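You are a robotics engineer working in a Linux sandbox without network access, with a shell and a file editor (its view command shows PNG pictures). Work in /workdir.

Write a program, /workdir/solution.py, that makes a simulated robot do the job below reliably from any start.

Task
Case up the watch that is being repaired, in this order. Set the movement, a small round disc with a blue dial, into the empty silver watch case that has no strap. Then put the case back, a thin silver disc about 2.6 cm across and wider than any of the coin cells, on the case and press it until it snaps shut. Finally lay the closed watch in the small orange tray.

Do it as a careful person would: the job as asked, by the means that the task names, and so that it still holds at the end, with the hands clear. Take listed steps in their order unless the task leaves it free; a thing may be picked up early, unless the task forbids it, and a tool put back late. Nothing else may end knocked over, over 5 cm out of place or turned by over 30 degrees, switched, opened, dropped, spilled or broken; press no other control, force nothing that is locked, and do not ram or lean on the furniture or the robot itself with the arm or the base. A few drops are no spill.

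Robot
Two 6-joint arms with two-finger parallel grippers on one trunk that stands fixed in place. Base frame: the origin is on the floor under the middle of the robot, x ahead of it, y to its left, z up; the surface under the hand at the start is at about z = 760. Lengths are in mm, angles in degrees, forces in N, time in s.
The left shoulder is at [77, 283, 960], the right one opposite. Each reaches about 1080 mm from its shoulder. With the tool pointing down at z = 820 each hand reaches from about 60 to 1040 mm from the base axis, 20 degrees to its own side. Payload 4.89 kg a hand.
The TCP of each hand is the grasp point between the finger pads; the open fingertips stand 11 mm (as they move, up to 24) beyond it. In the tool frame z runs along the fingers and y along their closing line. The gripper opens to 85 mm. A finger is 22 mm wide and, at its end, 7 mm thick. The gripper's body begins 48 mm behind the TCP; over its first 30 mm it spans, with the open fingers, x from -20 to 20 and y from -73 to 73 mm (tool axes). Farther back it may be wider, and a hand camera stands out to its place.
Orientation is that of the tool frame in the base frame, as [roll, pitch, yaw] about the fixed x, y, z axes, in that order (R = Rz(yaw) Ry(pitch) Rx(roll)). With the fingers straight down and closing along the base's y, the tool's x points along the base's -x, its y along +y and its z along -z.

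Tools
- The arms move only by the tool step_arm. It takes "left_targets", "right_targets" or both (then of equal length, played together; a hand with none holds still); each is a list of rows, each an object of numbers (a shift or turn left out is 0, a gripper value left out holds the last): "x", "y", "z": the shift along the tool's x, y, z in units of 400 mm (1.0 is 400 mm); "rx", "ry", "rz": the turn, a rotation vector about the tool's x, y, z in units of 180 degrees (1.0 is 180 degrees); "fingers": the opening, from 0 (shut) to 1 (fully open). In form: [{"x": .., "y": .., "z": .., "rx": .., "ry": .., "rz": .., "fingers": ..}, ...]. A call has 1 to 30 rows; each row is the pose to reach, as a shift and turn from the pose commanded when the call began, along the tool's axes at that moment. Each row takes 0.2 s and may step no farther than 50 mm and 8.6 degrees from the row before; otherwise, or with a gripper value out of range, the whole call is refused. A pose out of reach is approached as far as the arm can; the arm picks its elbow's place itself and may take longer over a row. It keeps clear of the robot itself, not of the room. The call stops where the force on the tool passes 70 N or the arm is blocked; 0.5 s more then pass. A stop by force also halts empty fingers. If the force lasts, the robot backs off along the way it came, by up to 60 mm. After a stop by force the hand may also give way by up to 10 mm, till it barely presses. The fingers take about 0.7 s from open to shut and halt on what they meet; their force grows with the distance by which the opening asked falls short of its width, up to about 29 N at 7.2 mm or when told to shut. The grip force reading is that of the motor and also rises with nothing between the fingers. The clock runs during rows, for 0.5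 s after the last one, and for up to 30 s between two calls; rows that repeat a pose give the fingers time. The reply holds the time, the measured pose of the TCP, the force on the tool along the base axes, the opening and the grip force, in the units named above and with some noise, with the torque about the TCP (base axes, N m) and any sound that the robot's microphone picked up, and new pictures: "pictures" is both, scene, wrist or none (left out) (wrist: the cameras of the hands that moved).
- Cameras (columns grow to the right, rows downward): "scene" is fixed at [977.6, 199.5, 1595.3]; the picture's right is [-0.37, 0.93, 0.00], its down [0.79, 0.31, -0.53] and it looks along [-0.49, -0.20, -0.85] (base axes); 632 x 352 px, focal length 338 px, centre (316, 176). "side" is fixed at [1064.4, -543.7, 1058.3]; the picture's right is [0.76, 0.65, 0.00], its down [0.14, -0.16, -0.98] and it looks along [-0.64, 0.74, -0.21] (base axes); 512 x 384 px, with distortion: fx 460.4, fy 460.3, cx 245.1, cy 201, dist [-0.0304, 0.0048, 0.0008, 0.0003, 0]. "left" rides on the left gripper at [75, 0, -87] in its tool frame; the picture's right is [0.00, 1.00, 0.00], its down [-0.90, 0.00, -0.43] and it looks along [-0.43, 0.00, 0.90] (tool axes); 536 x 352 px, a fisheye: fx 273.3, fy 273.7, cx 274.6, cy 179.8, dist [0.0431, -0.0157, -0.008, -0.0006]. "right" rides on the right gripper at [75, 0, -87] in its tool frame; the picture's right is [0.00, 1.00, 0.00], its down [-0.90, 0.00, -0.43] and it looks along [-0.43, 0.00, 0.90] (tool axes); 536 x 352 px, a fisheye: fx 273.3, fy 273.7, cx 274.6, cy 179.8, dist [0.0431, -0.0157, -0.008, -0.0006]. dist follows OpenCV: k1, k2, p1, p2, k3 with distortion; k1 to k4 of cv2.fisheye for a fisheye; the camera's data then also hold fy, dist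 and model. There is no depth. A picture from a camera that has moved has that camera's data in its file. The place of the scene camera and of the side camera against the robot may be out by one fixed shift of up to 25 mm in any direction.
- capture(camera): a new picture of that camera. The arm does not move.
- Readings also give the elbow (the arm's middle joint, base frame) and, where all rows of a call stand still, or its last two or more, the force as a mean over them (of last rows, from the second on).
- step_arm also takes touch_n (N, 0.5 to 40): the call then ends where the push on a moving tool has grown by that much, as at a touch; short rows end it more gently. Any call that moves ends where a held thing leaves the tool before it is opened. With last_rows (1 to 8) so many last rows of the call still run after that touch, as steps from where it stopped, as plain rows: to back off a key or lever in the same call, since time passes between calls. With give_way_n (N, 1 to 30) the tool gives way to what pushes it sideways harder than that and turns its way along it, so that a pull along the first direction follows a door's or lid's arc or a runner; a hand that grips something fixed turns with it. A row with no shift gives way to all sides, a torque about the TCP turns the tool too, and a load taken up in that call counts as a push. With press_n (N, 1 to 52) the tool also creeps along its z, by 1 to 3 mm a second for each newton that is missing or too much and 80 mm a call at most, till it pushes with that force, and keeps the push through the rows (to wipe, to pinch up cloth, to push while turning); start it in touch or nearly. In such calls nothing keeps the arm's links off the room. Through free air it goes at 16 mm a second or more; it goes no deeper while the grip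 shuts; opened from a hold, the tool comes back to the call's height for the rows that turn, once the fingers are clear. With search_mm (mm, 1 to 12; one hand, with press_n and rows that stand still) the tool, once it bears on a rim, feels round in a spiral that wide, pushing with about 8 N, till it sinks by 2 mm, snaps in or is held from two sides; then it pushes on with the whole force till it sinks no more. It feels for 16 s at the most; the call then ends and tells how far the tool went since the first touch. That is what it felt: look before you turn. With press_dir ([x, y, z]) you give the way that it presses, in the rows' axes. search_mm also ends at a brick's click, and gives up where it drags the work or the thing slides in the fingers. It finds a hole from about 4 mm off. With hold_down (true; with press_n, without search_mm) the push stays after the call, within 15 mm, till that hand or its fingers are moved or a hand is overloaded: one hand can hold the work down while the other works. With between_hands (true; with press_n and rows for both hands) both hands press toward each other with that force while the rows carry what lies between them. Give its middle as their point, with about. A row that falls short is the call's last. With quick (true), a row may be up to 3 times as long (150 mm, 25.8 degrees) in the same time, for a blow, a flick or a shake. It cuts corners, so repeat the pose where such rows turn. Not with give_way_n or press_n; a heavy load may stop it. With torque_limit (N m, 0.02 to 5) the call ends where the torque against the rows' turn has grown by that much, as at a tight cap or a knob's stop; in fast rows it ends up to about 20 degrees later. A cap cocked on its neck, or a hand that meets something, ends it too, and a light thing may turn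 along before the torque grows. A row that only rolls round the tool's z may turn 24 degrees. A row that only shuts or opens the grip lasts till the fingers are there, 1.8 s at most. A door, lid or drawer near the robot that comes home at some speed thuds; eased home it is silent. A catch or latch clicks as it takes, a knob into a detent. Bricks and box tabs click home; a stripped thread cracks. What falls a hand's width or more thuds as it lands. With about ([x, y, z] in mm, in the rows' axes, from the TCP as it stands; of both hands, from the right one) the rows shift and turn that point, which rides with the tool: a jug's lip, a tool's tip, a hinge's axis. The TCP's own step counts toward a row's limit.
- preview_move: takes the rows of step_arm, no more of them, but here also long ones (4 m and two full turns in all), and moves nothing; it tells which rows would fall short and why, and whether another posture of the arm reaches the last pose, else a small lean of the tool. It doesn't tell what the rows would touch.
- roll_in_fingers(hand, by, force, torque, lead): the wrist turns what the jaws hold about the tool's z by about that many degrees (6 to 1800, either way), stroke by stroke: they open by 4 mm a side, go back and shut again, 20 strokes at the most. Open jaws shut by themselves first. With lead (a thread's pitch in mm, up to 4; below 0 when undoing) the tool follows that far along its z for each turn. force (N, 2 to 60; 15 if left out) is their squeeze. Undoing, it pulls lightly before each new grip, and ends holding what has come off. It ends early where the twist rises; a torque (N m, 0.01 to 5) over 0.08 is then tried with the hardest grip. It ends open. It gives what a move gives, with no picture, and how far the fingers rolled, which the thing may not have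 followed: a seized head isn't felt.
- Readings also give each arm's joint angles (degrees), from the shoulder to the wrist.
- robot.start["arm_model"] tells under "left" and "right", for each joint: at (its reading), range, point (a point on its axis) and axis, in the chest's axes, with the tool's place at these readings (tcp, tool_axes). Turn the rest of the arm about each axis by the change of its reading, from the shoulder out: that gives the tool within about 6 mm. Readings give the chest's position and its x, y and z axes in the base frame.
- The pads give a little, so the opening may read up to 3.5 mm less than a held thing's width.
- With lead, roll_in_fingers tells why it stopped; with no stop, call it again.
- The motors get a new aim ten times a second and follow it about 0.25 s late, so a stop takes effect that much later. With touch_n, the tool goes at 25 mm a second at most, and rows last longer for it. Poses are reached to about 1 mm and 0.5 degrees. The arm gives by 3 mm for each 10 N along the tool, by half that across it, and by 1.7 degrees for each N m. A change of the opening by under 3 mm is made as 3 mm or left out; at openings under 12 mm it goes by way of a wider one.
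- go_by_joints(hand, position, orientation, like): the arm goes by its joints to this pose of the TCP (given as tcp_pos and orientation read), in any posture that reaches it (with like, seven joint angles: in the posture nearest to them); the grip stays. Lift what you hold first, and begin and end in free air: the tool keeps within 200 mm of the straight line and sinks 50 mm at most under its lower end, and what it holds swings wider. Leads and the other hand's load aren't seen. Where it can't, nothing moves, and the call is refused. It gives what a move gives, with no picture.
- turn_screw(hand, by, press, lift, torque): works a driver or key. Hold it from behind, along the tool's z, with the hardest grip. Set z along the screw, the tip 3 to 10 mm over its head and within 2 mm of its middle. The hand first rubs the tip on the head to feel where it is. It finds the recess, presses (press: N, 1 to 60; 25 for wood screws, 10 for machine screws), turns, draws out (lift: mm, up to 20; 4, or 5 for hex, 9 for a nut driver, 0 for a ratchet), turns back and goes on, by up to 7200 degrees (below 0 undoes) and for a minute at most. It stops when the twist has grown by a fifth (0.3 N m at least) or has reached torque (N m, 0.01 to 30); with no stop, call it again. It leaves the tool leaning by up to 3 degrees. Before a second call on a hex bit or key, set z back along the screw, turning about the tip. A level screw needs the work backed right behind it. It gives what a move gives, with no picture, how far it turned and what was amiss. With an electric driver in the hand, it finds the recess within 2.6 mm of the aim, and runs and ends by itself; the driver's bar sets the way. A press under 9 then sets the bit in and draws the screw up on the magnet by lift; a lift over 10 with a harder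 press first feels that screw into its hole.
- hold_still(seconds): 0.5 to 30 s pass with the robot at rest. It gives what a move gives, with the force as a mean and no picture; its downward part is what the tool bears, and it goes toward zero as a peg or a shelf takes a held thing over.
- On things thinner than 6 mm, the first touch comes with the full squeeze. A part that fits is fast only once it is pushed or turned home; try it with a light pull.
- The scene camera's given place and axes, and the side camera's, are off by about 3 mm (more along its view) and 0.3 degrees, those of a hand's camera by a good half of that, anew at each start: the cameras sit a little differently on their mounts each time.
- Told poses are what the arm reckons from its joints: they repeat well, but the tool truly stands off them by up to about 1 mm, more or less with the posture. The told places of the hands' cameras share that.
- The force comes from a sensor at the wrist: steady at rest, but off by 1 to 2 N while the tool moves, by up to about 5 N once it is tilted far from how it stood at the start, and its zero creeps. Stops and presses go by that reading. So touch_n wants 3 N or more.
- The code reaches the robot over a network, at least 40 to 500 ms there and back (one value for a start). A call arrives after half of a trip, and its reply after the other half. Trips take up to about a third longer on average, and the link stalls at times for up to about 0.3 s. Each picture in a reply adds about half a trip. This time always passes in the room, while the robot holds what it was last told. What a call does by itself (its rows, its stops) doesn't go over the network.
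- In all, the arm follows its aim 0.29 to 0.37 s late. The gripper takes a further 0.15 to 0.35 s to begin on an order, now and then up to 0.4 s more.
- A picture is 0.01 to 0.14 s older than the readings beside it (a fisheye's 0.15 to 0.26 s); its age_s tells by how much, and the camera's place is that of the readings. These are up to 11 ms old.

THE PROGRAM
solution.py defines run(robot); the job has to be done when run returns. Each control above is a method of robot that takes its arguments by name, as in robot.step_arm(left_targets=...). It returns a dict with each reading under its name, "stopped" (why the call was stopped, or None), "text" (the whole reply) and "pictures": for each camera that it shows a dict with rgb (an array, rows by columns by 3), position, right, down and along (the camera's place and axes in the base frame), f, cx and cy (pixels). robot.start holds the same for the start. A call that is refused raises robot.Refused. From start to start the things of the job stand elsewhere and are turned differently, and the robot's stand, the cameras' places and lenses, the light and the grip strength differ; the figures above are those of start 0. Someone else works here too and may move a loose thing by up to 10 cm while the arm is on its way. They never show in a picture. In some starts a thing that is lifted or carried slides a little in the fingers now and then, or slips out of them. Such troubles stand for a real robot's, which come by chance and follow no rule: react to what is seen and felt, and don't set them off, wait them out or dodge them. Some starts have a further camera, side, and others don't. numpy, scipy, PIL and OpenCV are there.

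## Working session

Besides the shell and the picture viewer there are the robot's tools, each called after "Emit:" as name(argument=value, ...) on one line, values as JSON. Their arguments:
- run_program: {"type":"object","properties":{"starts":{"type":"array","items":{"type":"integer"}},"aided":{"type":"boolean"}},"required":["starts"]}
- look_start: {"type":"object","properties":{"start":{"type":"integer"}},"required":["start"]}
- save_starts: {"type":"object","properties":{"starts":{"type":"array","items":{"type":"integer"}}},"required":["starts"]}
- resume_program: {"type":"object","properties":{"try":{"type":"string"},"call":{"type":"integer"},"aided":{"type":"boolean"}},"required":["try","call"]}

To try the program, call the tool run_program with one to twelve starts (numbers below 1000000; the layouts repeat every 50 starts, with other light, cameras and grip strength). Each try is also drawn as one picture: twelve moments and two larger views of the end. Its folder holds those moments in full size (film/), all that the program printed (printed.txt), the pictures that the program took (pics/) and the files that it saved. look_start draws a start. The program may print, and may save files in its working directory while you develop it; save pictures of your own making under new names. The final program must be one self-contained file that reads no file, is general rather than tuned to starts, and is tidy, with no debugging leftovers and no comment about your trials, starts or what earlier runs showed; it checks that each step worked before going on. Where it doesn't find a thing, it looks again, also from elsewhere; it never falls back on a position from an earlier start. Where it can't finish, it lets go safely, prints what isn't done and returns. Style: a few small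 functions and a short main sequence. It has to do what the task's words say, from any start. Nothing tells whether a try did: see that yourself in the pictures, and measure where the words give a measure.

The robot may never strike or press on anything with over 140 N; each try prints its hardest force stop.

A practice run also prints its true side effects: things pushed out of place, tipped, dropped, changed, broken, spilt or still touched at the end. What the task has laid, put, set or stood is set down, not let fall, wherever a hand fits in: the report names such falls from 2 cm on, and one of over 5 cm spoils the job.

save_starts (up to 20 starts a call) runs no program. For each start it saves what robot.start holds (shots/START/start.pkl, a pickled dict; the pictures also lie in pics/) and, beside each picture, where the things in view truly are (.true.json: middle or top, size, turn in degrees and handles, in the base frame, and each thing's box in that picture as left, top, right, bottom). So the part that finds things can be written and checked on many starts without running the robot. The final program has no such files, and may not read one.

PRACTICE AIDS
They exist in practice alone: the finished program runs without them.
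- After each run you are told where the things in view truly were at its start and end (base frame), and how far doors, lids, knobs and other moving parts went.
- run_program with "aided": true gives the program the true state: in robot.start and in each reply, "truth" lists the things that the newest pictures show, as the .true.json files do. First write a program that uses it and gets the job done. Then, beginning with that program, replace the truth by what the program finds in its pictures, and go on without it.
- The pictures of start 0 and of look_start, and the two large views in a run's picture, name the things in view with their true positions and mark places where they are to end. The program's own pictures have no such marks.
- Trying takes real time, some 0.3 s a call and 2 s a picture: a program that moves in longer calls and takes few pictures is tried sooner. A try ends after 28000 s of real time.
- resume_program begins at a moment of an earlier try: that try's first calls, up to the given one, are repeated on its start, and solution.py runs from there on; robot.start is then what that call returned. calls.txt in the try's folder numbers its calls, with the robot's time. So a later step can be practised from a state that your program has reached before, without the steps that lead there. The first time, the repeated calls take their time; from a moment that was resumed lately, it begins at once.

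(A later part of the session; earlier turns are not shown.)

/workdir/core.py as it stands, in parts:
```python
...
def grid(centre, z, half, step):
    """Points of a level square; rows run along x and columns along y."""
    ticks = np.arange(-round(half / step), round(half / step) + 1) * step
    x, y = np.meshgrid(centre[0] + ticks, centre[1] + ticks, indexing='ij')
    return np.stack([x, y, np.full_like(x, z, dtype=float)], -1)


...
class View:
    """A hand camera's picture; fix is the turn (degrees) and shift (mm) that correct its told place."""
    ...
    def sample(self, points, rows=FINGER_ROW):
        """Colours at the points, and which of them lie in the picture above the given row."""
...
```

```bash
cd /workdir; ls; cat core.py
```

```text
core.py
crop.py
data.py
dbg.py
dbgq.py
exp.py
exp_aided.py
fix.pkl
geo.py
lib0.py
lib1.py
main0.py
mont.py
pics
runs
shots
sn.py
solution.py
start0
t1.py
t2.py
t3.py
t3w.py
t4.py
t5.py
t6.py
t7.py
v
vis.py
"""Case up a watch: movement into the case, back pressed shut, closed watch into the orange tray."""
import cv2
import numpy as np
from scipy import ndimage, optimize
from scipy.spatial.transform import Rotation

TABLE = 760.0
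TRAVEL = 1060.0
TIP = 24.3          # the nearly shut fingertips stand this far beyond the TCP
FINGER_ROW = 200    # the fingers show below this row of a hand camera's picture
UP = np.array([0.0, 0.0, 1.0])


class Trouble(Exception):
    """A step went wrong and may be tried again."""


def heading(yaw):
    return np.array([np.cos(np.radians(yaw)), np.sin(np.radians(yaw))])


def blur(image, sigma):
    return cv2.GaussianBlur(np.asarray(image, np.float32), (0, 0), sigma)


def grid(centre, z, half, step):
    """Points of a level square; rows run along x and columns along y."""
    ticks = np.arange(-round(half / step), round(half / step) + 1) * step
    x, y = np.meshgrid(centre[0] + ticks, centre[1] + ticks, indexing='ij')
    return np.stack([x, y, np.full_like(x, z, dtype=float)], -1)


def rings(centre, z, radii, count=90):
    """Points on level circles; rows go round and columns outward."""
    x, y = heading(np.arange(count) * 360 / count)[..., None] * radii
    return np.stack([centre[0] + x, centre[1] + y, np.full_like(x, z)], -1)


class View:
    """A hand camera's picture; fix is the turn (degrees) and shift (mm) that correct its told place."""

    def __init__(self, picture, fix):
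        self.picture = picture
        told = np.column_stack([picture['right'], picture['down'], picture['along']])
        self.axes = told @ Rotation.from_rotvec(fix[:3], degrees=True).as_matrix()
        self.eye = np.asarray(picture['position']) + told @ fix[3:]

    def pixels(self, points):
        p = self.picture
        x, y, z = np.moveaxis((points - self.eye) @ self.axes, -1, 0)
        r = np.hypot(x, y) + 1e-9
        angle = np.minimum(np.arctan2(r, z), 1.3)
        bent = angle * (1 + sum(k * angle ** (2 * i + 2) for i, k in enumerate(p['dist'])))
        return p['cx'] + p['f'] * bent * x / r, p['cy'] + p['fy'] * bent * y / r

    def sample(self, points, rows=FINGER_ROW):
        """Colours at the points, and which of them lie in the picture above the given row."""
        p = self.picture
        u, v = self.pixels(points)
        colours = cv2.remap(p['rgb'].astype(np.float32), u.astype(np.float32), v.astype(np.float32),
                            cv2.INTER_CUBIC, borderMode=cv2.BORDER_REPLICATE)
        in_lens = np.hypot(u - p['cx'], v - p['cy']) < p['f']
        return np.maximum(colours, 0), in_lens & (u > 1) & (u < p['rgb'].shape[1] - 2) & (v > 1) & (v < rows)

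    def on_level(self, rays, z):
        """Where rays, given in the camera's axes, meet the height z."""
        rays = rays @ self.axes.T
        return self.eye[:2] + rays[:, :2] * (z - self.eye[2]) / rays[:, 2:]


def grain(colours):
    """Fine texture as a grey picture, free of light and shade."""
    grey = np.log(colours.mean(-1) + 10)
    fine = blur(grey, 0.8) - blur(grey, 5)
    return np.clip(128 + 45 * fine / np.sqrt(blur(fine ** 2, 12) + 1e-4), 0, 255).astype(np.uint8)


def grain_matches(first, second, step=0.6):
    """Rays of two views that meet the same specks of the table."""
    plane = grid(first.eye + [30, 0, 0], TABLE, 110, step)
    (a, in_a), (b, in_b) = first.sample(plane), second.sample(plane)
    shared = cv2.erode((in_a & in_b).astype(np.uint8), np.ones((25, 25)))
    specks = cv2.goodFeaturesToTrack(grain(a), 300, 0.01, 8, mask=shared, blockSize=15)
    moved, found, error = cv2.calcOpticalFlowPyrLK(grain(a), grain(b), specks, None, winSize=(25, 25), maxLevel=2)
    good = (found[:, 0] == 1) & (error[:, 0] < 25)
    return [(plane[0, 0] + step * np.c_[cells[good, 0, ::-1], np.zeros(good.sum())] - view.eye) @ view.axes
            for cells, view in ((specks, first), (moved, second))]


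def fit_camera(pictures):
    """The correction under which the table's grain lies in the same place in all pictures, and its misfit."""
    def gaps(fix):
        return np.concatenate([(View(pictures[0], fix).on_level(a, TABLE) - View(p, fix).on_level(b, TABLE)).ravel()
                               for p, (a, b) in zip(pictures[1:], matches)])

    fix = np.zeros(6)
    for _ in range(2):
        matches = [grain_matches(View(pictures[0], fix), View(p, fix)) for p in pictures[1:]]
        fix = optimize.least_squares(gaps, fix, loss='cauchy', f_scale=0.2).x
    return fix, np.median(np.abs(gaps(fix)))


def warmth(colours):
    """How far each colour lies from grey toward the orange of wood."""
    return colours @ np.array([0.75, 0.25, -1.0], np.float32)


def fit_circle(view, guess, z, radius, reach=3.0, arcs=None, slack=0.5):
    """Centre and radius of the outline between a grey or blue disc and the wood, and the share of it seen."""
    step = 0.1
    radii = radius + np.arange(-reach - 2, reach + 2, step)
    angles = np.arange(90) * 4
    used = np.ones(90, bool) if arcs is None else np.abs(np.sin(np.radians(angles - arcs))) < 0.75
    basis = np.c_[heading(angles).T, np.ones(90)][used]
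    centre = np.array(guess[:2], float)
    for span in (reach, 0.6):
        colours, seen = view.sample(rings(centre, z, radii), FINGER_ROW if arcs is None else 300)
        warm = warmth(colours)
        edge = ndimage.gaussian_filter(warm, (1, 3), order=(0, 1), mode=('wrap', 'nearest')) * seen / step
        edge = edge[used] / max(np.median(warm[used, -10:]), 10)
        shifts = np.arange(-span, span + 0.01, 0.15)
        trials = np.stack(np.meshgrid(shifts, shifts, np.arange(-slack, slack + 0.01, 0.25)), -1).reshape(-1, 3)
        index = np.clip(np.rint((radius + trials @ basis.T - radii[0]) / step).astype(int), 0, len(radii) - 1)
        best = trials[np.minimum(edge, 0.5)[np.arange(len(basis)), index].mean(1).argmax()]
        near = np.maximum(edge, 0) ** 2 * (np.abs(radii - radius - (basis @ best)[:, None]) < 1.2)
        found = near @ radii / (near.sum(1) + 1e-9) - radius
        weight = np.minimum(np.sqrt(near.max(1)) / 0.4, 1)
        fit = optimize.least_squares(lambda q: weight * (basis @ q - found), best, loss='cauchy', f_scale=0.15).x
        centre = centre + fit[:2]
    return centre, radius + fit[2], np.mean((np.abs(basis @ fit - found) < 0.35) & (weight > 0.3))


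class Hand:
    """One arm with its camera. The tool always points straight down; yaw 0 closes along y."""

    def __init__(self, robot, side):
        self.robot, self.side, self.reply = robot, side, robot.start
        self.sign = 1 if side == 'left' else -1
        self.fix = np.zeros(6)
        self.floor = None

    def read(self, name):
        return self.reply[f'{self.side}_{name}']

    @property
    def place(self):
        return np.array(self.read('tcp_pos'), float)

    @property
    def yaw(self):
        return self.read('orientation')[2] % 360 - 180

    def within_reach(self, place):
        """The nearest point at that height that the arm can get to."""
        base = np.array([60.0, 420.0 * self.sign])
        way = np.asarray(place[:2]) - base
        limit = np.sqrt(808 ** 2 - (place[2] - 718) ** 2) + 100
        return np.r_[base + way * min(1, limit / np.linalg.norm(way)), place[2]]

    def step(self, path, fingers=None, **options):
        """One call; each row of the path is a shift in the base frame and a turn, from where the hand is."""
        ahead, aside = heading(self.yaw), heading(self.yaw + 90)
        rows = [dict(x=-(p[:2] @ ahead) / 400, y=p[:2] @ aside / 400, z=-p[2] / 400, rz=-p[3] / 180)
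                for p in np.array(path, float)]
        if fingers is not None:
            rows = [dict(row, fingers=fingers / 85) for row in rows]
        self.reply = self.robot.step_arm(**{f'{self.side}_targets': rows}, **options)
        return self.reply['stopped']

    def go(self, place, yaw=None, pace=45.0, rest=0, **options):
        """A straight move; returns why it was stopped, if it was."""
        goal = np.r_[self.within_reach(place), self.yaw if yaw is None else yaw]
        while True:
            way = goal - np.r_[self.place, self.yaw]
            count = int(np.ceil(max(np.linalg.norm(way[:3]) / pace, abs(way[3]) / 8, 1)))
            path = [way * min(i / count, 1) for i in range(1, count + rest + 1)]
            stopped = self.step(path[:30], **options)
            if stopped or len(path) <= 30:
                return stopped

    def settle(self, place):
        """Comes down on the place again and again until the joints' stickiness leaves little error."""
        self.go(place + 3 * UP, pace=10)
        self.go(place, pace=1, rest=2)
        for attempt in range(15):
            error = place - self.place
            if np.linalg.norm(error * [1, 1, 0.6]) < 0.25 + 0.02 * attempt:
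                break
            self.step([[*(0.6 * error + lift * UP), 0] for lift in (3, 3, 2, 1, 0, 0, 0)])

    def touch(self, lowest):
        """Feels straight down; returns the TCP's height at the touch, or None."""
        if self.go([*self.place[:2], lowest], pace=0.5, touch_n=3):
            return self.place[2] + 0.3 * max(self.read('force')[2], 0)

    def grip(self, opening):
        self.step([np.zeros(4)], fingers=opening)
        return self.read('width')

    def look(self, place=None, yaw=None):
        self.go(self.place if place is None else place, yaw, rest=3)
        return View(self.robot.capture(camera=self.side)['pictures'][self.side], self.fix)

    def calibrate(self, spot):
        """Corrects the camera's place on the table's grain, and feels the table's height."""
        self.go([*spot, TRAVEL], 0, fingers=26)
        poses = (([0, 0, 70], 0), ([0, 0, 70], -60), ([0, 0, 70], 60), ([-50, 0, 70], 0), ([-20, 0, 140], 0))
        self.go([*spot, TABLE + 70])
        self.fix, misfit = fit_camera([self.look(np.r_[spot, TABLE] + shift, yaw).picture for shift, yaw in poses])
        self.go([*spot, TABLE + TIP + 6])
        self.floor = self.touch(TABLE + TIP - 4)
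        self.go([*spot, TABLE + 70])
        print('calibrated', self.fix.round(2), round(misfit, 3), self.floor)
```

```bash
cd /workdir; cat exp_aided.py; echo ------; cat dbg.py; echo ------; cat data.py; echo -----; cat t6.py; echo ----; cat exp.py; echo
```

```text
def measure(h,guess,z,r,yaw,off,height,**k):
    v=h.look([*(guess[:2]+off*heading(yaw)),height],yaw)
    c,rr,sh=fit_circle(v,guess,z,r,reach=4,**k);print('measured',c,round(rr,2),round(sh,2));return c,v,sh
def wrap(a): return (a+90)%180-90
def run(robot):
    R=Spy(robot);L=Hand(R,'left');H=Hand(R,'right')
    for h in (L,H): h.go([*h.place[:2],1080])
    H.go([330,-680,1100])
    L.calibrate(np.array([300.,100]))
    def arrive(h,name,yawf,z,r,off,height,high,**k):
        for i in range(3):
            h.go([*h.place[:2],high]);p=R.at(name);h.look([*p[:2],high],yawf());p=R.at(name);yaw=yawf()
            h.go([*p[:2],high],yaw)
            c,v,sh=measure(h,p,z,r,yaw,off,height,**k)
            if np.linalg.norm(R.at(name)[:2]-p[:2])<2: return c,v,yaw
            print('MOVED',name,p,R.at(name))
    def pick(h,name,yawf,z,r,opening,rise,off,high,**k):
        h.grip(opening);c,v,yaw=arrive(h,name,yawf,z,r,off,812,high,**k)
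        h.go([*c,800],pace=10);h.go([*c,789],pace=5,rest=1);t=h.touch(779)
        if rise: h.go([*c,t+rise],pace=3,rest=2)
        w=h.grip(0);g=h.place;print('PICK',name,'touch',t,'w',w,g,h.read('grasp_force'))
        h.go(h.place+12*UP,pace=3);return g[2]-z
    def put(h,name,drop,r,opening,high):
        yawf=lambda: wrap(R.T[CASE]['yaw'])
        c,v,yaw=arrive(h,CASE,yawf,765.5,13.55,40,806,high,slack=0.1);R.tell('c',name,CASE)
        p,rr,sh=fit_circle(v,h.place,h.place[2]-drop,r,arcs=yaw,reach=5);o=p-h.place[:2];print('  in hand',o,round(rr,2),round(sh,2),h.read('width'))
        p=c-o;h.go([*p,796],pace=10,rest=1);t=h.touch(786);print('touch',t,h.place)
        h.settle(np.r_[p,t+0.7]);h.grip(opening);h.go(h.place+10*UP,pace=3)
        c,v,sh=measure(h,c,766,13.55,yaw,45,810,slack=0.1);R.tell('after',MOV,CASE,BACK);return c,o
    d=pick(L,MOV,lambda:-30,763,10.65,26,0,5,950);put(L,MOV,d,10.65,25,950)
    d=pick(L,BACK,lambda:0,770.5,13.25,34,7,40,840);c,o=put(L,BACK,d,13.25,30,830)
    L.grip(0);L.go([*c,800],pace=10,rest=2);t=L.touch(786);print('top',t)
    for i in range(20):
        L.step([[*(0.5*(c-L.place[:2])),-1.5,0]]*3)
        if 'snap' in L.reply['text'] or L.read('force')[2]>60 or L.reply['stopped']: break
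    print('PRESS',i,L.read('force'),L.place,c,'snap' in L.reply['text'])
    L.go(L.place+40*UP,pace=5);L.look();R.tell('pressed',MOV,CASE,BACK)
    h=L
    if R.at(TRAY)[1]<-100:
        L.go([*L.place[:2],1080]);L.go([330,680,1100],0);h=H;H.calibrate(np.array([300.,-100]))
    d=pick(h,CASE,lambda: wrap(R.T[CASE]['yaw']),766,13.55,38,2,40,840,slack=0.1)
    p=R.at(TRAY);h.go([*h.place[:2],830]);h.look([*p[:2],830],0 if abs(wrap(R.T[TRAY]['yaw']-90))<30 else np.clip(wrap(R.T[TRAY]['yaw']-90),-60,60));p=R.at(TRAY)
    h.go([*p[:2],830]);h.go([*p[:2],794],pace=5,touch_n=4);print('tray touch',h.touch(780),h.read('width'));h.go(h.place+0.3*UP);h.grip(32);h.go(h.place+50*UP,pace=5);h.look();R.tell('end',MOV,CASE,BACK);print(R.T[TRAY])
    h.go([*h.place[:2],1000])
------


import pickle
class Spy:
    def __init__(s,robot): s.r=robot;s.start=robot.start;s.Refused=robot.Refused;s.T={t['name']:t for t in robot.start.get('truth',[])};s.n=0;s.verbose=True
    def __getattr__(s,k):
        def f(**kw):
            r=getattr(s.r,k)(**kw);s.n+=1
            for t in r.get('truth',[]): s.T[t['name']]=t
            if k=='capture': pickle.dump(dict(pic=r['pictures'][kw['camera']],T=dict(s.T),last={k:v for k,v in s.last.items() if k not in('pictures','truth')}),open(f'snap_{s.n}.pkl','wb'))
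            else:
                s.last=r
                heard=[l for l in r['text'].split('\n') if l.startswith('heard')]
                if heard or (r['stopped'] and 'as was asked' not in r['stopped']): print('   !!',s.n,r['stopped'],heard)
            return r
        return f
    def at(s,n): t=s.T[n];return np.array(t.get('centre',t.get('top')),float)
    def tell(s,tag,*names):
        print('   T',s.n,tag,' | '.join(f"{n[-8:]} {s.T[n]['centre']} y{s.T[n]['yaw']} t{s.T[n]['tilt']} {s.T[n]['foot_top_z']}" for n in names if n in s.T))
MOV,CASE,BACK,TRAY='watch movement','watch case','case back','orange parts tray'
np.set_printoptions(precision=2,suppress=True)
------
import pickle,glob,numpy as np
def S(d,t): return pickle.load(open(f'{d}/snap_{t}.pkl','rb'))
D=sorted(glob.glob('runs/012_*'),key=lambda d:int(d.split('start')[1]))
def at(s,n): t=s['T'][n];return np.array(t.get('centre',t.get('top')),float)
E22=sorted(glob.glob('runs/022_*'),key=lambda d:int(d.split('start')[1]))
def O(d): return pickle.load(open(f'{d}/out.pkl','rb'))
def tat(T,n): t=T[n];return np.array(t.get('centre',t.get('top')),float)
-----
from core import *;from data import *;import sys,time
def heights(first,second,step=1.5,half=260):
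    way=(second.eye-first.eye)[:2];base=np.linalg.norm(way);along=way/base;across=np.array([-along[1],along[0]])
    n=64
    a,b=np.meshgrid(np.arange(-half-n*step,half,step),np.arange(-half,half,step))
    plane=np.dstack([first.eye[:2]+[60,0]+a[...,None]*along+b[...,None]*across,np.full_like(a,TABLE-15)])
    (i1,o1),(i2,o2)=first.sample(plane,215),second.sample(plane,215)
    i2=i2*(i1[o1&o2].mean()/i2[o1&o2].mean())
    m=cv2.StereoSGBM_create(0,n,5,P1=8*3*25,P2=32*3*25,uniquenessRatio=15,speckleWindowSize=60,speckleRange=1,disp12MaxDiff=1)
    d=m.compute(np.clip(i1,0,255).astype(np.uint8),np.clip(i2,0,255).astype(np.uint8))/16
    cols=np.clip(np.arange(d.shape[1])-np.rint(d).astype(int),0,d.shape[1]-1)
    g=blur(i1.mean(-1),0.8);tex=np.abs(cv2.Sobel(g,cv2.CV_32F,1,0))/8>2.5
    ok=(d>0)&cv2.erode(o1.astype(np.uint8),np.ones((7,7))).astype(bool)&np.take_along_axis(cv2.erode(o2.astype(np.uint8),np.ones((7,7))).astype(bool),cols,1)&tex
    share=(d[ok]*step/(d[ok]*step+base))[:,None]
    return plane[ok]+share*(first.eye-plane[ok])
if __name__=='__main__':
  rows=[]
  for d in D[:8]:
    row=[]
    for h in 'lr':
        V=[View(S(d,f'st{h}{i}')['pic'],np.zeros(6)) for i in range(5)]
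        t=time.time();P=np.vstack([heights(V[2],V[3]),heights(V[2],V[0])]);t=time.time()-t
        c=V[2].eye[:2]+[60,0];g=grid(c,760,200,2);im=np.clip(V[2].sample(g,352)[0],0,255).astype(np.uint8)[::-1,::-1,::-1]
        H=np.zeros(g.shape[:2]);ij=np.rint((P[:,:2]-g[0,0,:2])/2).astype(int);k=(ij>=0).all(1)&(ij<len(H)).all(1)
        np.maximum.at(H,tuple(ij[k].T),P[k,2]-740)
        hm=cv2.applyColorMap(np.clip(H,0,255).astype(np.uint8),cv2.COLORMAP_TURBO)[::-1,::-1];hm[H[::-1,::-1]==0]=0
        row+=[im,hm]
    rows.append(np.hstack(row))
  print(t,len(P))
  cv2.imwrite('v/a.png',np.hstack([np.vstack(rows[:4]),np.vstack(rows[4:])]))
----
def run(robot):
    R=Spy(robot);L=Hand(R,'left');H=Hand(R,'right');out={}
    for h in (L,H): h.go([*h.place[:2],1080],fingers=26)
    L.go([330,680,1100])
    for h in (H,L):
        out['sv'+h.side]=[h.look([860-50*i,h.sign*(160+35*(i%2)),1050],0).picture for i in range(13)]
        if h is H: h.go([330,-680,1100])
    out['T']=dict(R.T)
    near=[R.at(n)[:2] for n in (CASE,BACK,TRAY)]
    spots=sorted(([x,y] for x in (300,380) for y in (-150,0,100,200,350)),key=lambda s:-min(np.linalg.norm(s-n) for n in near))
    for k,spot in enumerate(spots[:2]):
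        L.go([*spot,900],0)
        poses=(([0,0,70],0),([0,0,70],-60),([0,0,70],60),([-50,0,70],0),([0,50,70],0),([-20,0,140],0),([-30,30,45],0))
        out[f'cal{k}']=[L.look(np.r_[spot,TABLE]+s,y).picture for s,y in poses]
        L.go([*spot,900],0)
    pickle.dump(out,open('out.pkl','wb'))
```

```bash
cd /workdir; cat t7.py; cat vis.py; cat crop.py; cat geo.py; ls v shots/0 shots/0/pics; nproc; python -c "import cv2,scipy,numpy;print(cv2.__version__,scipy.__version__,numpy.__version__)"
```

```text
from core import *;from data import *;import time
np.set_printoptions(precision=2,suppress=True,linewidth=200)
def grain_matches2(first, second, step=0.6):
    plane = grid(first.eye + [30, 0, 0], TABLE, 110, step)
    (a, in_a), (b, in_b) = first.sample(plane), second.sample(plane)
    a,b=grain(a),grain(b)
    shared = cv2.erode((in_a & in_b).astype(np.uint8), np.ones((25, 25)))
    specks = cv2.goodFeaturesToTrack(a, 300, 0.01, 8, mask=shared, blockSize=15)
    moved, found, error = cv2.calcOpticalFlowPyrLK(a, b, specks, None, winSize=(25, 25), maxLevel=2)
    good = (found[:, 0] == 1) & (error[:, 0] < 25)
    gx,gy=np.gradient(blur(a,1));ij=specks[good,0,::-1].astype(int)
    T=np.stack([np.stack([cv2.blur(p*q,(25,25))[tuple(ij.T)] for p in (gx,gy)],-1) for q in (gx,gy)],-1)
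    T/=np.trace(T,axis1=1,axis2=2)[:,None,None]
    return [(plane[0, 0] + step * np.c_[cells[good, 0, ::-1], np.zeros(good.sum())] - view.eye) @ view.axes
            for cells, view in ((specks, first), (moved, second))]+[T]
def fit2(pictures,power,prior):
    def gaps(fix):
        g=[np.einsum('nij,nj->ni',T,View(pictures[0], fix).on_level(a, TABLE) - View(p, fix).on_level(b, TABLE)).ravel() if power else (View(pictures[0], fix).on_level(a, TABLE) - View(p, fix).on_level(b, TABLE)).ravel()
                               for p, (a, b, T) in zip(pictures[1:], matches)]
        return np.concatenate(g+[np.tile(fix/[.2,.2,.2,1.5,1.5,2.5]*0.05,prior)])
    fix = np.zeros(6)
    for _ in range(2):
        matches = [grain_matches2(View(pictures[0], fix), View(p, fix)) for p in pictures[1:]]
        fix = optimize.least_squares(gaps, fix, loss='cauchy', f_scale=0.15).x
    return fix, np.median(np.abs(gaps(fix)))
def effect(p,f):
    v0=View(p,np.zeros(6));v=View(p,f);tcp=v0.eye+[75,0,-87];out=[]
    for P in (tcp+[0,0,-21],tcp+[-40,0,-40]):
        out.append(v.on_level(((P-v0.eye)@v0.axes)[None],P[2])[0]-P[:2])
    return np.r_[out[0],out[1]-out[0]]
if __name__=='__main__':
  for name,sel,power,prior in (('old',[0,1,2,3,5],0,0),('tensor',[0,1,2,3,5],1,0),('all',range(7),1,0),('all prior',range(7),1,30),('+y prior',[0,1,2,3,4],1,30)):
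    F=[];Ef=[]
    for d in E22:
        o=O(d);f=[fit2([o[c][i] for i in sel],power,prior)[0] for c in ('cal0','cal1')];F.append(f);Ef.append([effect(o['cal0'][0],x) for x in f])
    F=np.array(F);Ef=np.array(Ef)
    print(name,'| mean',F.mean((0,1)),'sd',F.mean(1).std(0),'\n     repeat sd',np.sqrt(((F[:,0]-F[:,1])**2).mean(0)/2),'effect sd',Ef.mean(1).std(0),'repeat',np.sqrt(((Ef[:,0]-Ef[:,1])**2).mean(0)/2))
import numpy as np, cv2
from scipy import ndimage, optimize
from scipy.spatial.transform import Rotation

FINGER_ROW = 200


class View:
    """A hand camera's picture; fix is the turn (degrees) and shift (mm) that correct its told place."""

    def __init__(self, picture, fix=np.zeros(6)):
        self.picture = picture
        told = np.column_stack([picture['right'], picture['down'], picture['along']])
        self.axes = told @ Rotation.from_rotvec(fix[:3], degrees=True).as_matrix()
        self.eye = np.asarray(picture['position']) + told @ fix[3:]

    def pixels(self, points):
        p = self.picture
        x, y, z = np.moveaxis((points - self.eye) @ self.axes, -1, 0)
        r = np.hypot(x, y) + 1e-9
        angle = np.minimum(np.arctan2(r, z), 1.3)
        bent = angle * (1 + sum(k * angle ** (2 * i + 2) for i, k in enumerate(p['dist'])))
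        return p['cx'] + p['f'] * bent * x / r, p['cy'] + p['fy'] * bent * y / r

    def sample(self, points, rows=FINGER_ROW):
        """Colours at the points, and which of them lie in the picture above the given row."""
        u, v = self.pixels(points)
        rgb = self.picture['rgb']
        colours = cv2.remap(rgb.astype(np.float32), u.astype(np.float32), v.astype(np.float32),
                            cv2.INTER_CUBIC, borderMode=cv2.BORDER_REPLICATE)
        in_lens = np.hypot(u - self.picture['cx'], v - self.picture['cy']) < self.picture['f']
        return np.maximum(colours, 0), in_lens & (u > 1) & (u < rgb.shape[1] - 2) & (v > 1) & (v < rows)


def grid(centre, z, half, step):
    """Points of a level square; rows run along x and columns along y."""
    ticks = np.arange(-round(half / step), round(half / step) + 1) * step
    x, y = np.meshgrid(centre[0] + ticks, centre[1] + ticks, indexing='ij')
    return np.stack([x, y, np.full_like(x, z, dtype=float)], -1)


def blur(image, sigma):
    return cv2.GaussianBlur(np.asarray(image, np.float32), (0, 0), sigma)


def grain(colours):
    """Fine texture as a grey picture, free of light and shade."""
    grey = np.log(colours.mean(-1) + 10)
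    fine = blur(grey, 0.8) - blur(grey, 5)
    return np.clip(128 + 45 * fine / np.sqrt(blur(fine ** 2, 12) + 1e-4), 0, 255).astype(np.uint8)


def fit_camera(pictures, table, dbg=False):
    """The correction under which the table's grain lies in the same place in all pictures."""
    fix = np.zeros(6)
    for _ in range(2):
        views = [View(p, fix) for p in pictures]
        step = 0.6
        plane = grid(views[0].eye + [30, 0, 0], table, 110, step)
        images, masks = zip(*[(grain(c), cv2.erode(ok.astype(np.uint8), np.ones((25, 25))))
                              for c, ok in (v.sample(plane) for v in views)])
        pairs = []
        for i in range(1, len(views)):
            a = cv2.goodFeaturesToTrack(images[0], 300, 0.01, 8, mask=masks[0] & masks[i], blockSize=15)
            b, ok, error = cv2.calcOpticalFlowPyrLK(images[0], images[i], a, None, winSize=(25, 25), maxLevel=2)
            ok = (ok[:, 0] == 1) & (error[:, 0] < 25)
            rays = [(plane[0, 0] + step * np.c_[q[ok, 0, ::-1], np.zeros(ok.sum())] - v.eye) @ v.axes
                    for q, v in ((a, views[0]), (b, views[i]))]
            pairs.append((i, rays))

        def gaps(trial):
            def ground(picture, rays):
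                view = View(picture, trial)
                rays = rays @ view.axes.T
                return view.eye[:2] + rays[:, :2] * (table - view.eye[2]) / rays[:, 2:]
            return np.concatenate([(ground(pictures[0], a) - ground(pictures[i], b)).ravel() for i, (a, b) in pairs])

        fix = optimize.least_squares(gaps, fix, loss='cauchy', f_scale=0.2).x
        if dbg: print('   ', [len(a) for i, (a, b) in pairs], np.round(fix, 2), np.round(np.median(np.abs(gaps(fix))), 3))
    return fix, np.median(np.abs(gaps(fix)))


def ring_points(centre, z, radii, count=90):
    """Points on level circles; rows go round and columns outward."""
    turn = np.linspace(0, 2 * np.pi, count, endpoint=False)[:, None]
    x, y = centre[0] + radii * np.cos(turn), centre[1] + radii * np.sin(turn)
    return np.stack([x, y, np.full_like(x, z)], -1)


def warmth(colours):
    """How far each colour lies from grey toward the orange of wood."""
    return colours @ np.array([0.75, 0.25, -1.0], np.float32)


def fit_circle(view, guess, z, radius, reach=2.5, rows=FINGER_ROW, slack=0.5, dbg=None):
    """Centre and radius of the outline between a grey or blue disc and the wood, and the share of it seen."""
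    step = 0.1
    radii = radius + np.arange(-reach - 2, reach + 2, step)
    centre = np.array(guess[:2], float)
    for span in (reach, 0.6):
        points = ring_points(centre, z, radii)
        basis = np.c_[(points[:, 0, :2] - centre) / radii[0], np.ones(len(points))]
        colours, seen = view.sample(points, rows)
        warm = warmth(colours)
        edge = ndimage.gaussian_filter(warm, (1, 3), order=(0, 1), mode=('wrap', 'nearest')) / step * seen
        edge /= np.median(warm[:, -10:])
        shifts = np.arange(-span, span + 0.01, 0.15)
        trials = np.stack(np.meshgrid(shifts, shifts, np.arange(-slack, slack + 0.01, 0.25)), -1).reshape(-1, 3)
        index = np.clip(np.rint((radius + trials @ basis.T - radii[0]) / step).astype(int), 0, len(radii) - 1)
        best = trials[np.minimum(edge, 0.5)[np.arange(len(basis)), index].mean(1).argmax()]
        near = np.maximum(edge, 0) ** 2 * (np.abs(radii - radius - (basis @ best)[:, None]) < 1.2)
        found = near @ radii / (near.sum(1) + 1e-9) - radius
        weight = np.minimum(np.sqrt(near.max(1)) / 0.4, 1)
        fit = optimize.least_squares(lambda q: weight * (basis @ q - found), best, loss='cauchy', f_scale=0.15)
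        centre = centre + fit.x[:2]
    share = np.mean((np.abs(basis @ fit.x - found) < 0.35) & (weight > 0.3))
    if dbg is not None: dbg.append((warm,found,weight,basis@fit.x))
    return centre, radius + fit.x[2], share
import sys,pickle,cv2,numpy as np,glob
d=sorted(glob.glob('runs/*'))[-1] if sys.argv[1]=='last' else glob.glob(f'runs/{sys.argv[1]}*')[0]
x0,x1,y0,y1,k,n=map(float,sys.argv[2].split(','));n=int(n)
ims=[]
for t in sys.argv[3:]:
    s=pickle.load(open(f'{d}/snap_{t}.pkl','rb'))
    im=cv2.resize(s['pic']['rgb'][int(y0):int(y1),int(x0):int(x1),::-1],None,fx=k,fy=k,interpolation=cv2.INTER_CUBIC);cv2.putText(im,t,(5,20),0,0.6,(0,255,255),2);ims.append(im)
while len(ims)%n: ims.append(ims[0]*0)
cv2.imwrite('v/a.png',np.vstack([np.hstack(ims[i:i+n]) for i in range(0,len(ims),n)]))
import numpy as np,cv2,pickle,json,glob
def load(s): return pickle.load(open(f'shots/{s}/start.pkl','rb'))
def truth(s):
    th={}
    for f in glob.glob(f'shots/{s}/pics/*.true.json'):
        for t in json.load(open(f))['things']: th.setdefault(t['name'],t)
    return th
def project(p,P):
    d=np.asarray(P,float)-np.asarray(p['position'])
    x=d@np.asarray(p['right']);y=d@np.asarray(p['down']);z=d@np.asarray(p['along'])
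    f=p['f'];fy=p.get('fy',f)
    if p.get('model')=='fisheye':
        r=np.hypot(x,y)+1e-9;th=np.arctan2(r,z);k=p['dist']
        td=th*(1+k[0]*th**2+k[1]*th**4+k[2]*th**6+k[3]*th**8)
        u=p['cx']+f*td*x/r;v=p['cy']+fy*td*y/r; bad=th>1.3
    else:
        a=x/z;b=y/z;bad=z<=0
        if 'dist' in p:
            k=p['dist'];r2=a*a+b*b;g=1+k[0]*r2+k[1]*r2**2+k[4]*r2**3
            a,b=a*g+2*k[2]*a*b+k[3]*(r2+2*a*a),b*g+k[2]*(r2+2*b*b)+2*k[3]*a*b
            bad=bad|(r2>1.5)
        u=p['cx']+f*a;v=p['cy']+fy*b
    return np.where(bad,-1e4,u),np.where(bad,-1e4,v)
def ortho(p,x0,x1,y0,y1,z,res,interp=cv2.INTER_CUBIC):
    xs=np.arange(x1,x0,-res);ys=np.arange(y1,y0,-res)
    X,Y=np.meshgrid(xs,ys,indexing='ij')
    u,v=project(p,np.stack([X,Y,np.full_like(X,z)],-1))
    return cv2.remap(p['rgb'],u.astype(np.float32),v.astype(np.float32),interp)
shots/0:
pics
start.pkl

shots/0/pics:
000_left.json
000_left.png
000_left.true.json
000_right.json
000_right.png
000_right.true.json
000_scene.json
000_scene.png
000_scene.true.json
000_side.json
000_side.png
000_side.true.json

v:
0_left.png
0_right.png
0_scene.png
0_side.png
20_left.png
20_right.png
20_scene.png
20_side.png
3_left.png
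3_right.png
3_scene.png
3_side.png
a.png
b.png
m0.png
m1.png
sn.png
2
4.12.0 1.16.1 2.3.5
```

View /workdir/start0/pics/000_scene.png

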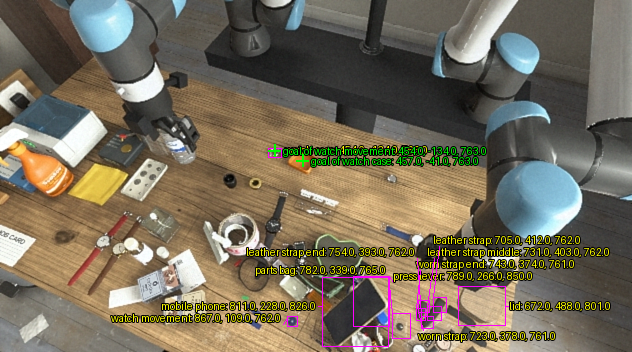

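```bash
cd /workdir; cat > t8.py <<'E'
from core import *;from data import *;import sys
MOV,CASE,BACK,TRAY='watch movement','watch case','case back','orange parts tray'
def plane(z,step=1.0):
    x,y=np.meshgrid(np.arange(180,1000,step),np.arange(-520,520,step),indexing='ij');return np.dstack([x,y,np.full_like(x,z)])
if __name__=='__main__':
  for d in E22[int(sys.argv[1]):int(sys.argv[2])]:
    o=O(d);V=[View(p,np.zeros(6)) for p in o['svleft']+o['svright']]
    P=plane(764);best=np.full(P.shape[:2],1e9);im=np.zeros(P.shape,np.float32)
    for v in V:
        c,ok=v.sample(P,215);dist=np.linalg.norm(P-v.eye-[30,0,0],axis=-1)+1e9*~ok
        k=dist<best;im[k]=c[k];best[k]=dist[k]
    cv2.imwrite('v/a.png',np.clip(im,0,255).astype(np.uint8)[::-1,::-1,::-1])
    print(d,[tat(o['T'],n) for n in (MOV,CASE,BACK,TRAY)],V[0].eye,V[12].eye)
E
python t8.py 2 3
```

```text
runs/022_start10 [array([817., 159., 762.]), array([316., 132., 763.]), array([365., 270., 771.]), array([ 423., -282.,  763.])] [ 780.8  160.2 1136.6] [ 184.7  159.2 1136. ]
```

View /workdir/v/a.png

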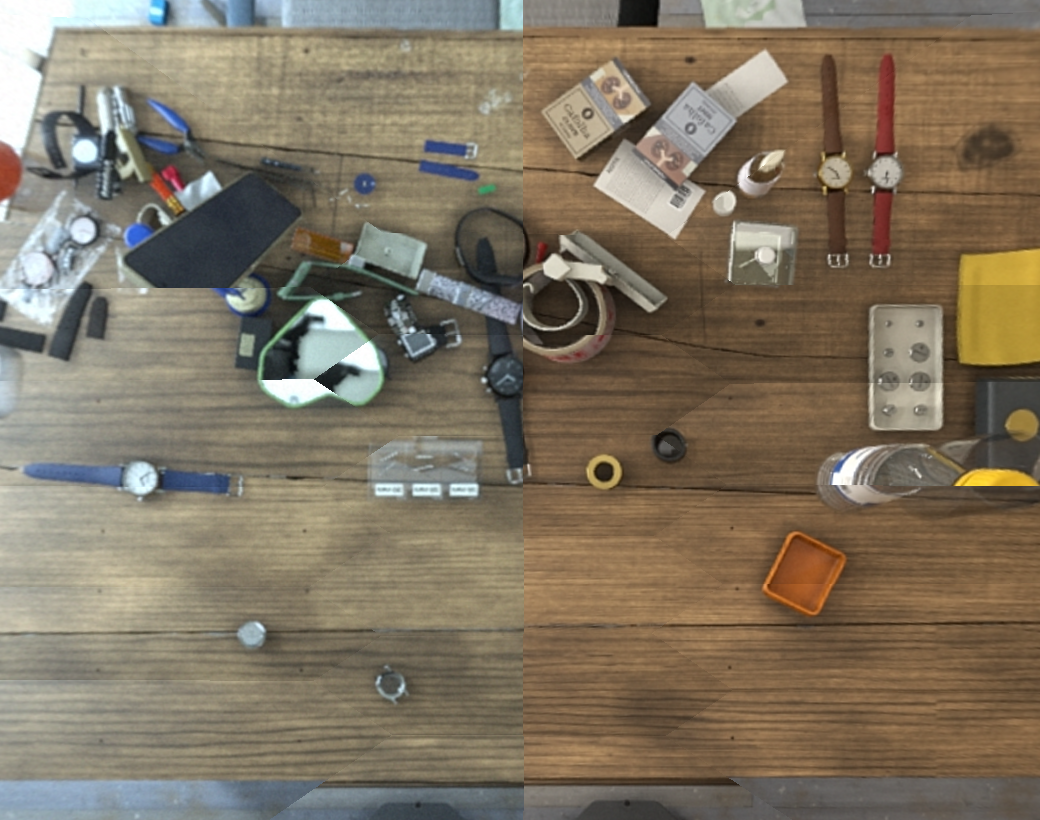

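```bash
cd /workdir; cat > t9.py <<'E'
from t8 import *
rows=[]
for d in E22:
    o=O(d);V=[View(p,np.zeros(6)) for p in o['svleft']+o['svright']];row=[]
    for n,z,half in ((MOV,763,30),(CASE,765,30),(BACK,771,30),(TRAY,770,60)):
        p=tat(o['T'],n);ok=[v for v in V if v.sample(p[None,None],205)[1].all()]
        ok.sort(key=lambda v:np.linalg.norm(v.eye-p))
        for v in (ok[0],ok[min(3,len(ok)-1)]):
            row.append(np.clip(v.sample(grid(p,z,half,half/55),352)[0],0,255).astype(np.uint8)[::-1,::-1,::-1])
    rows.append(np.hstack(row))
cv2.imwrite('v/a.png',np.vstack(rows))
E
python t9.py
```

```text
(no output)
```

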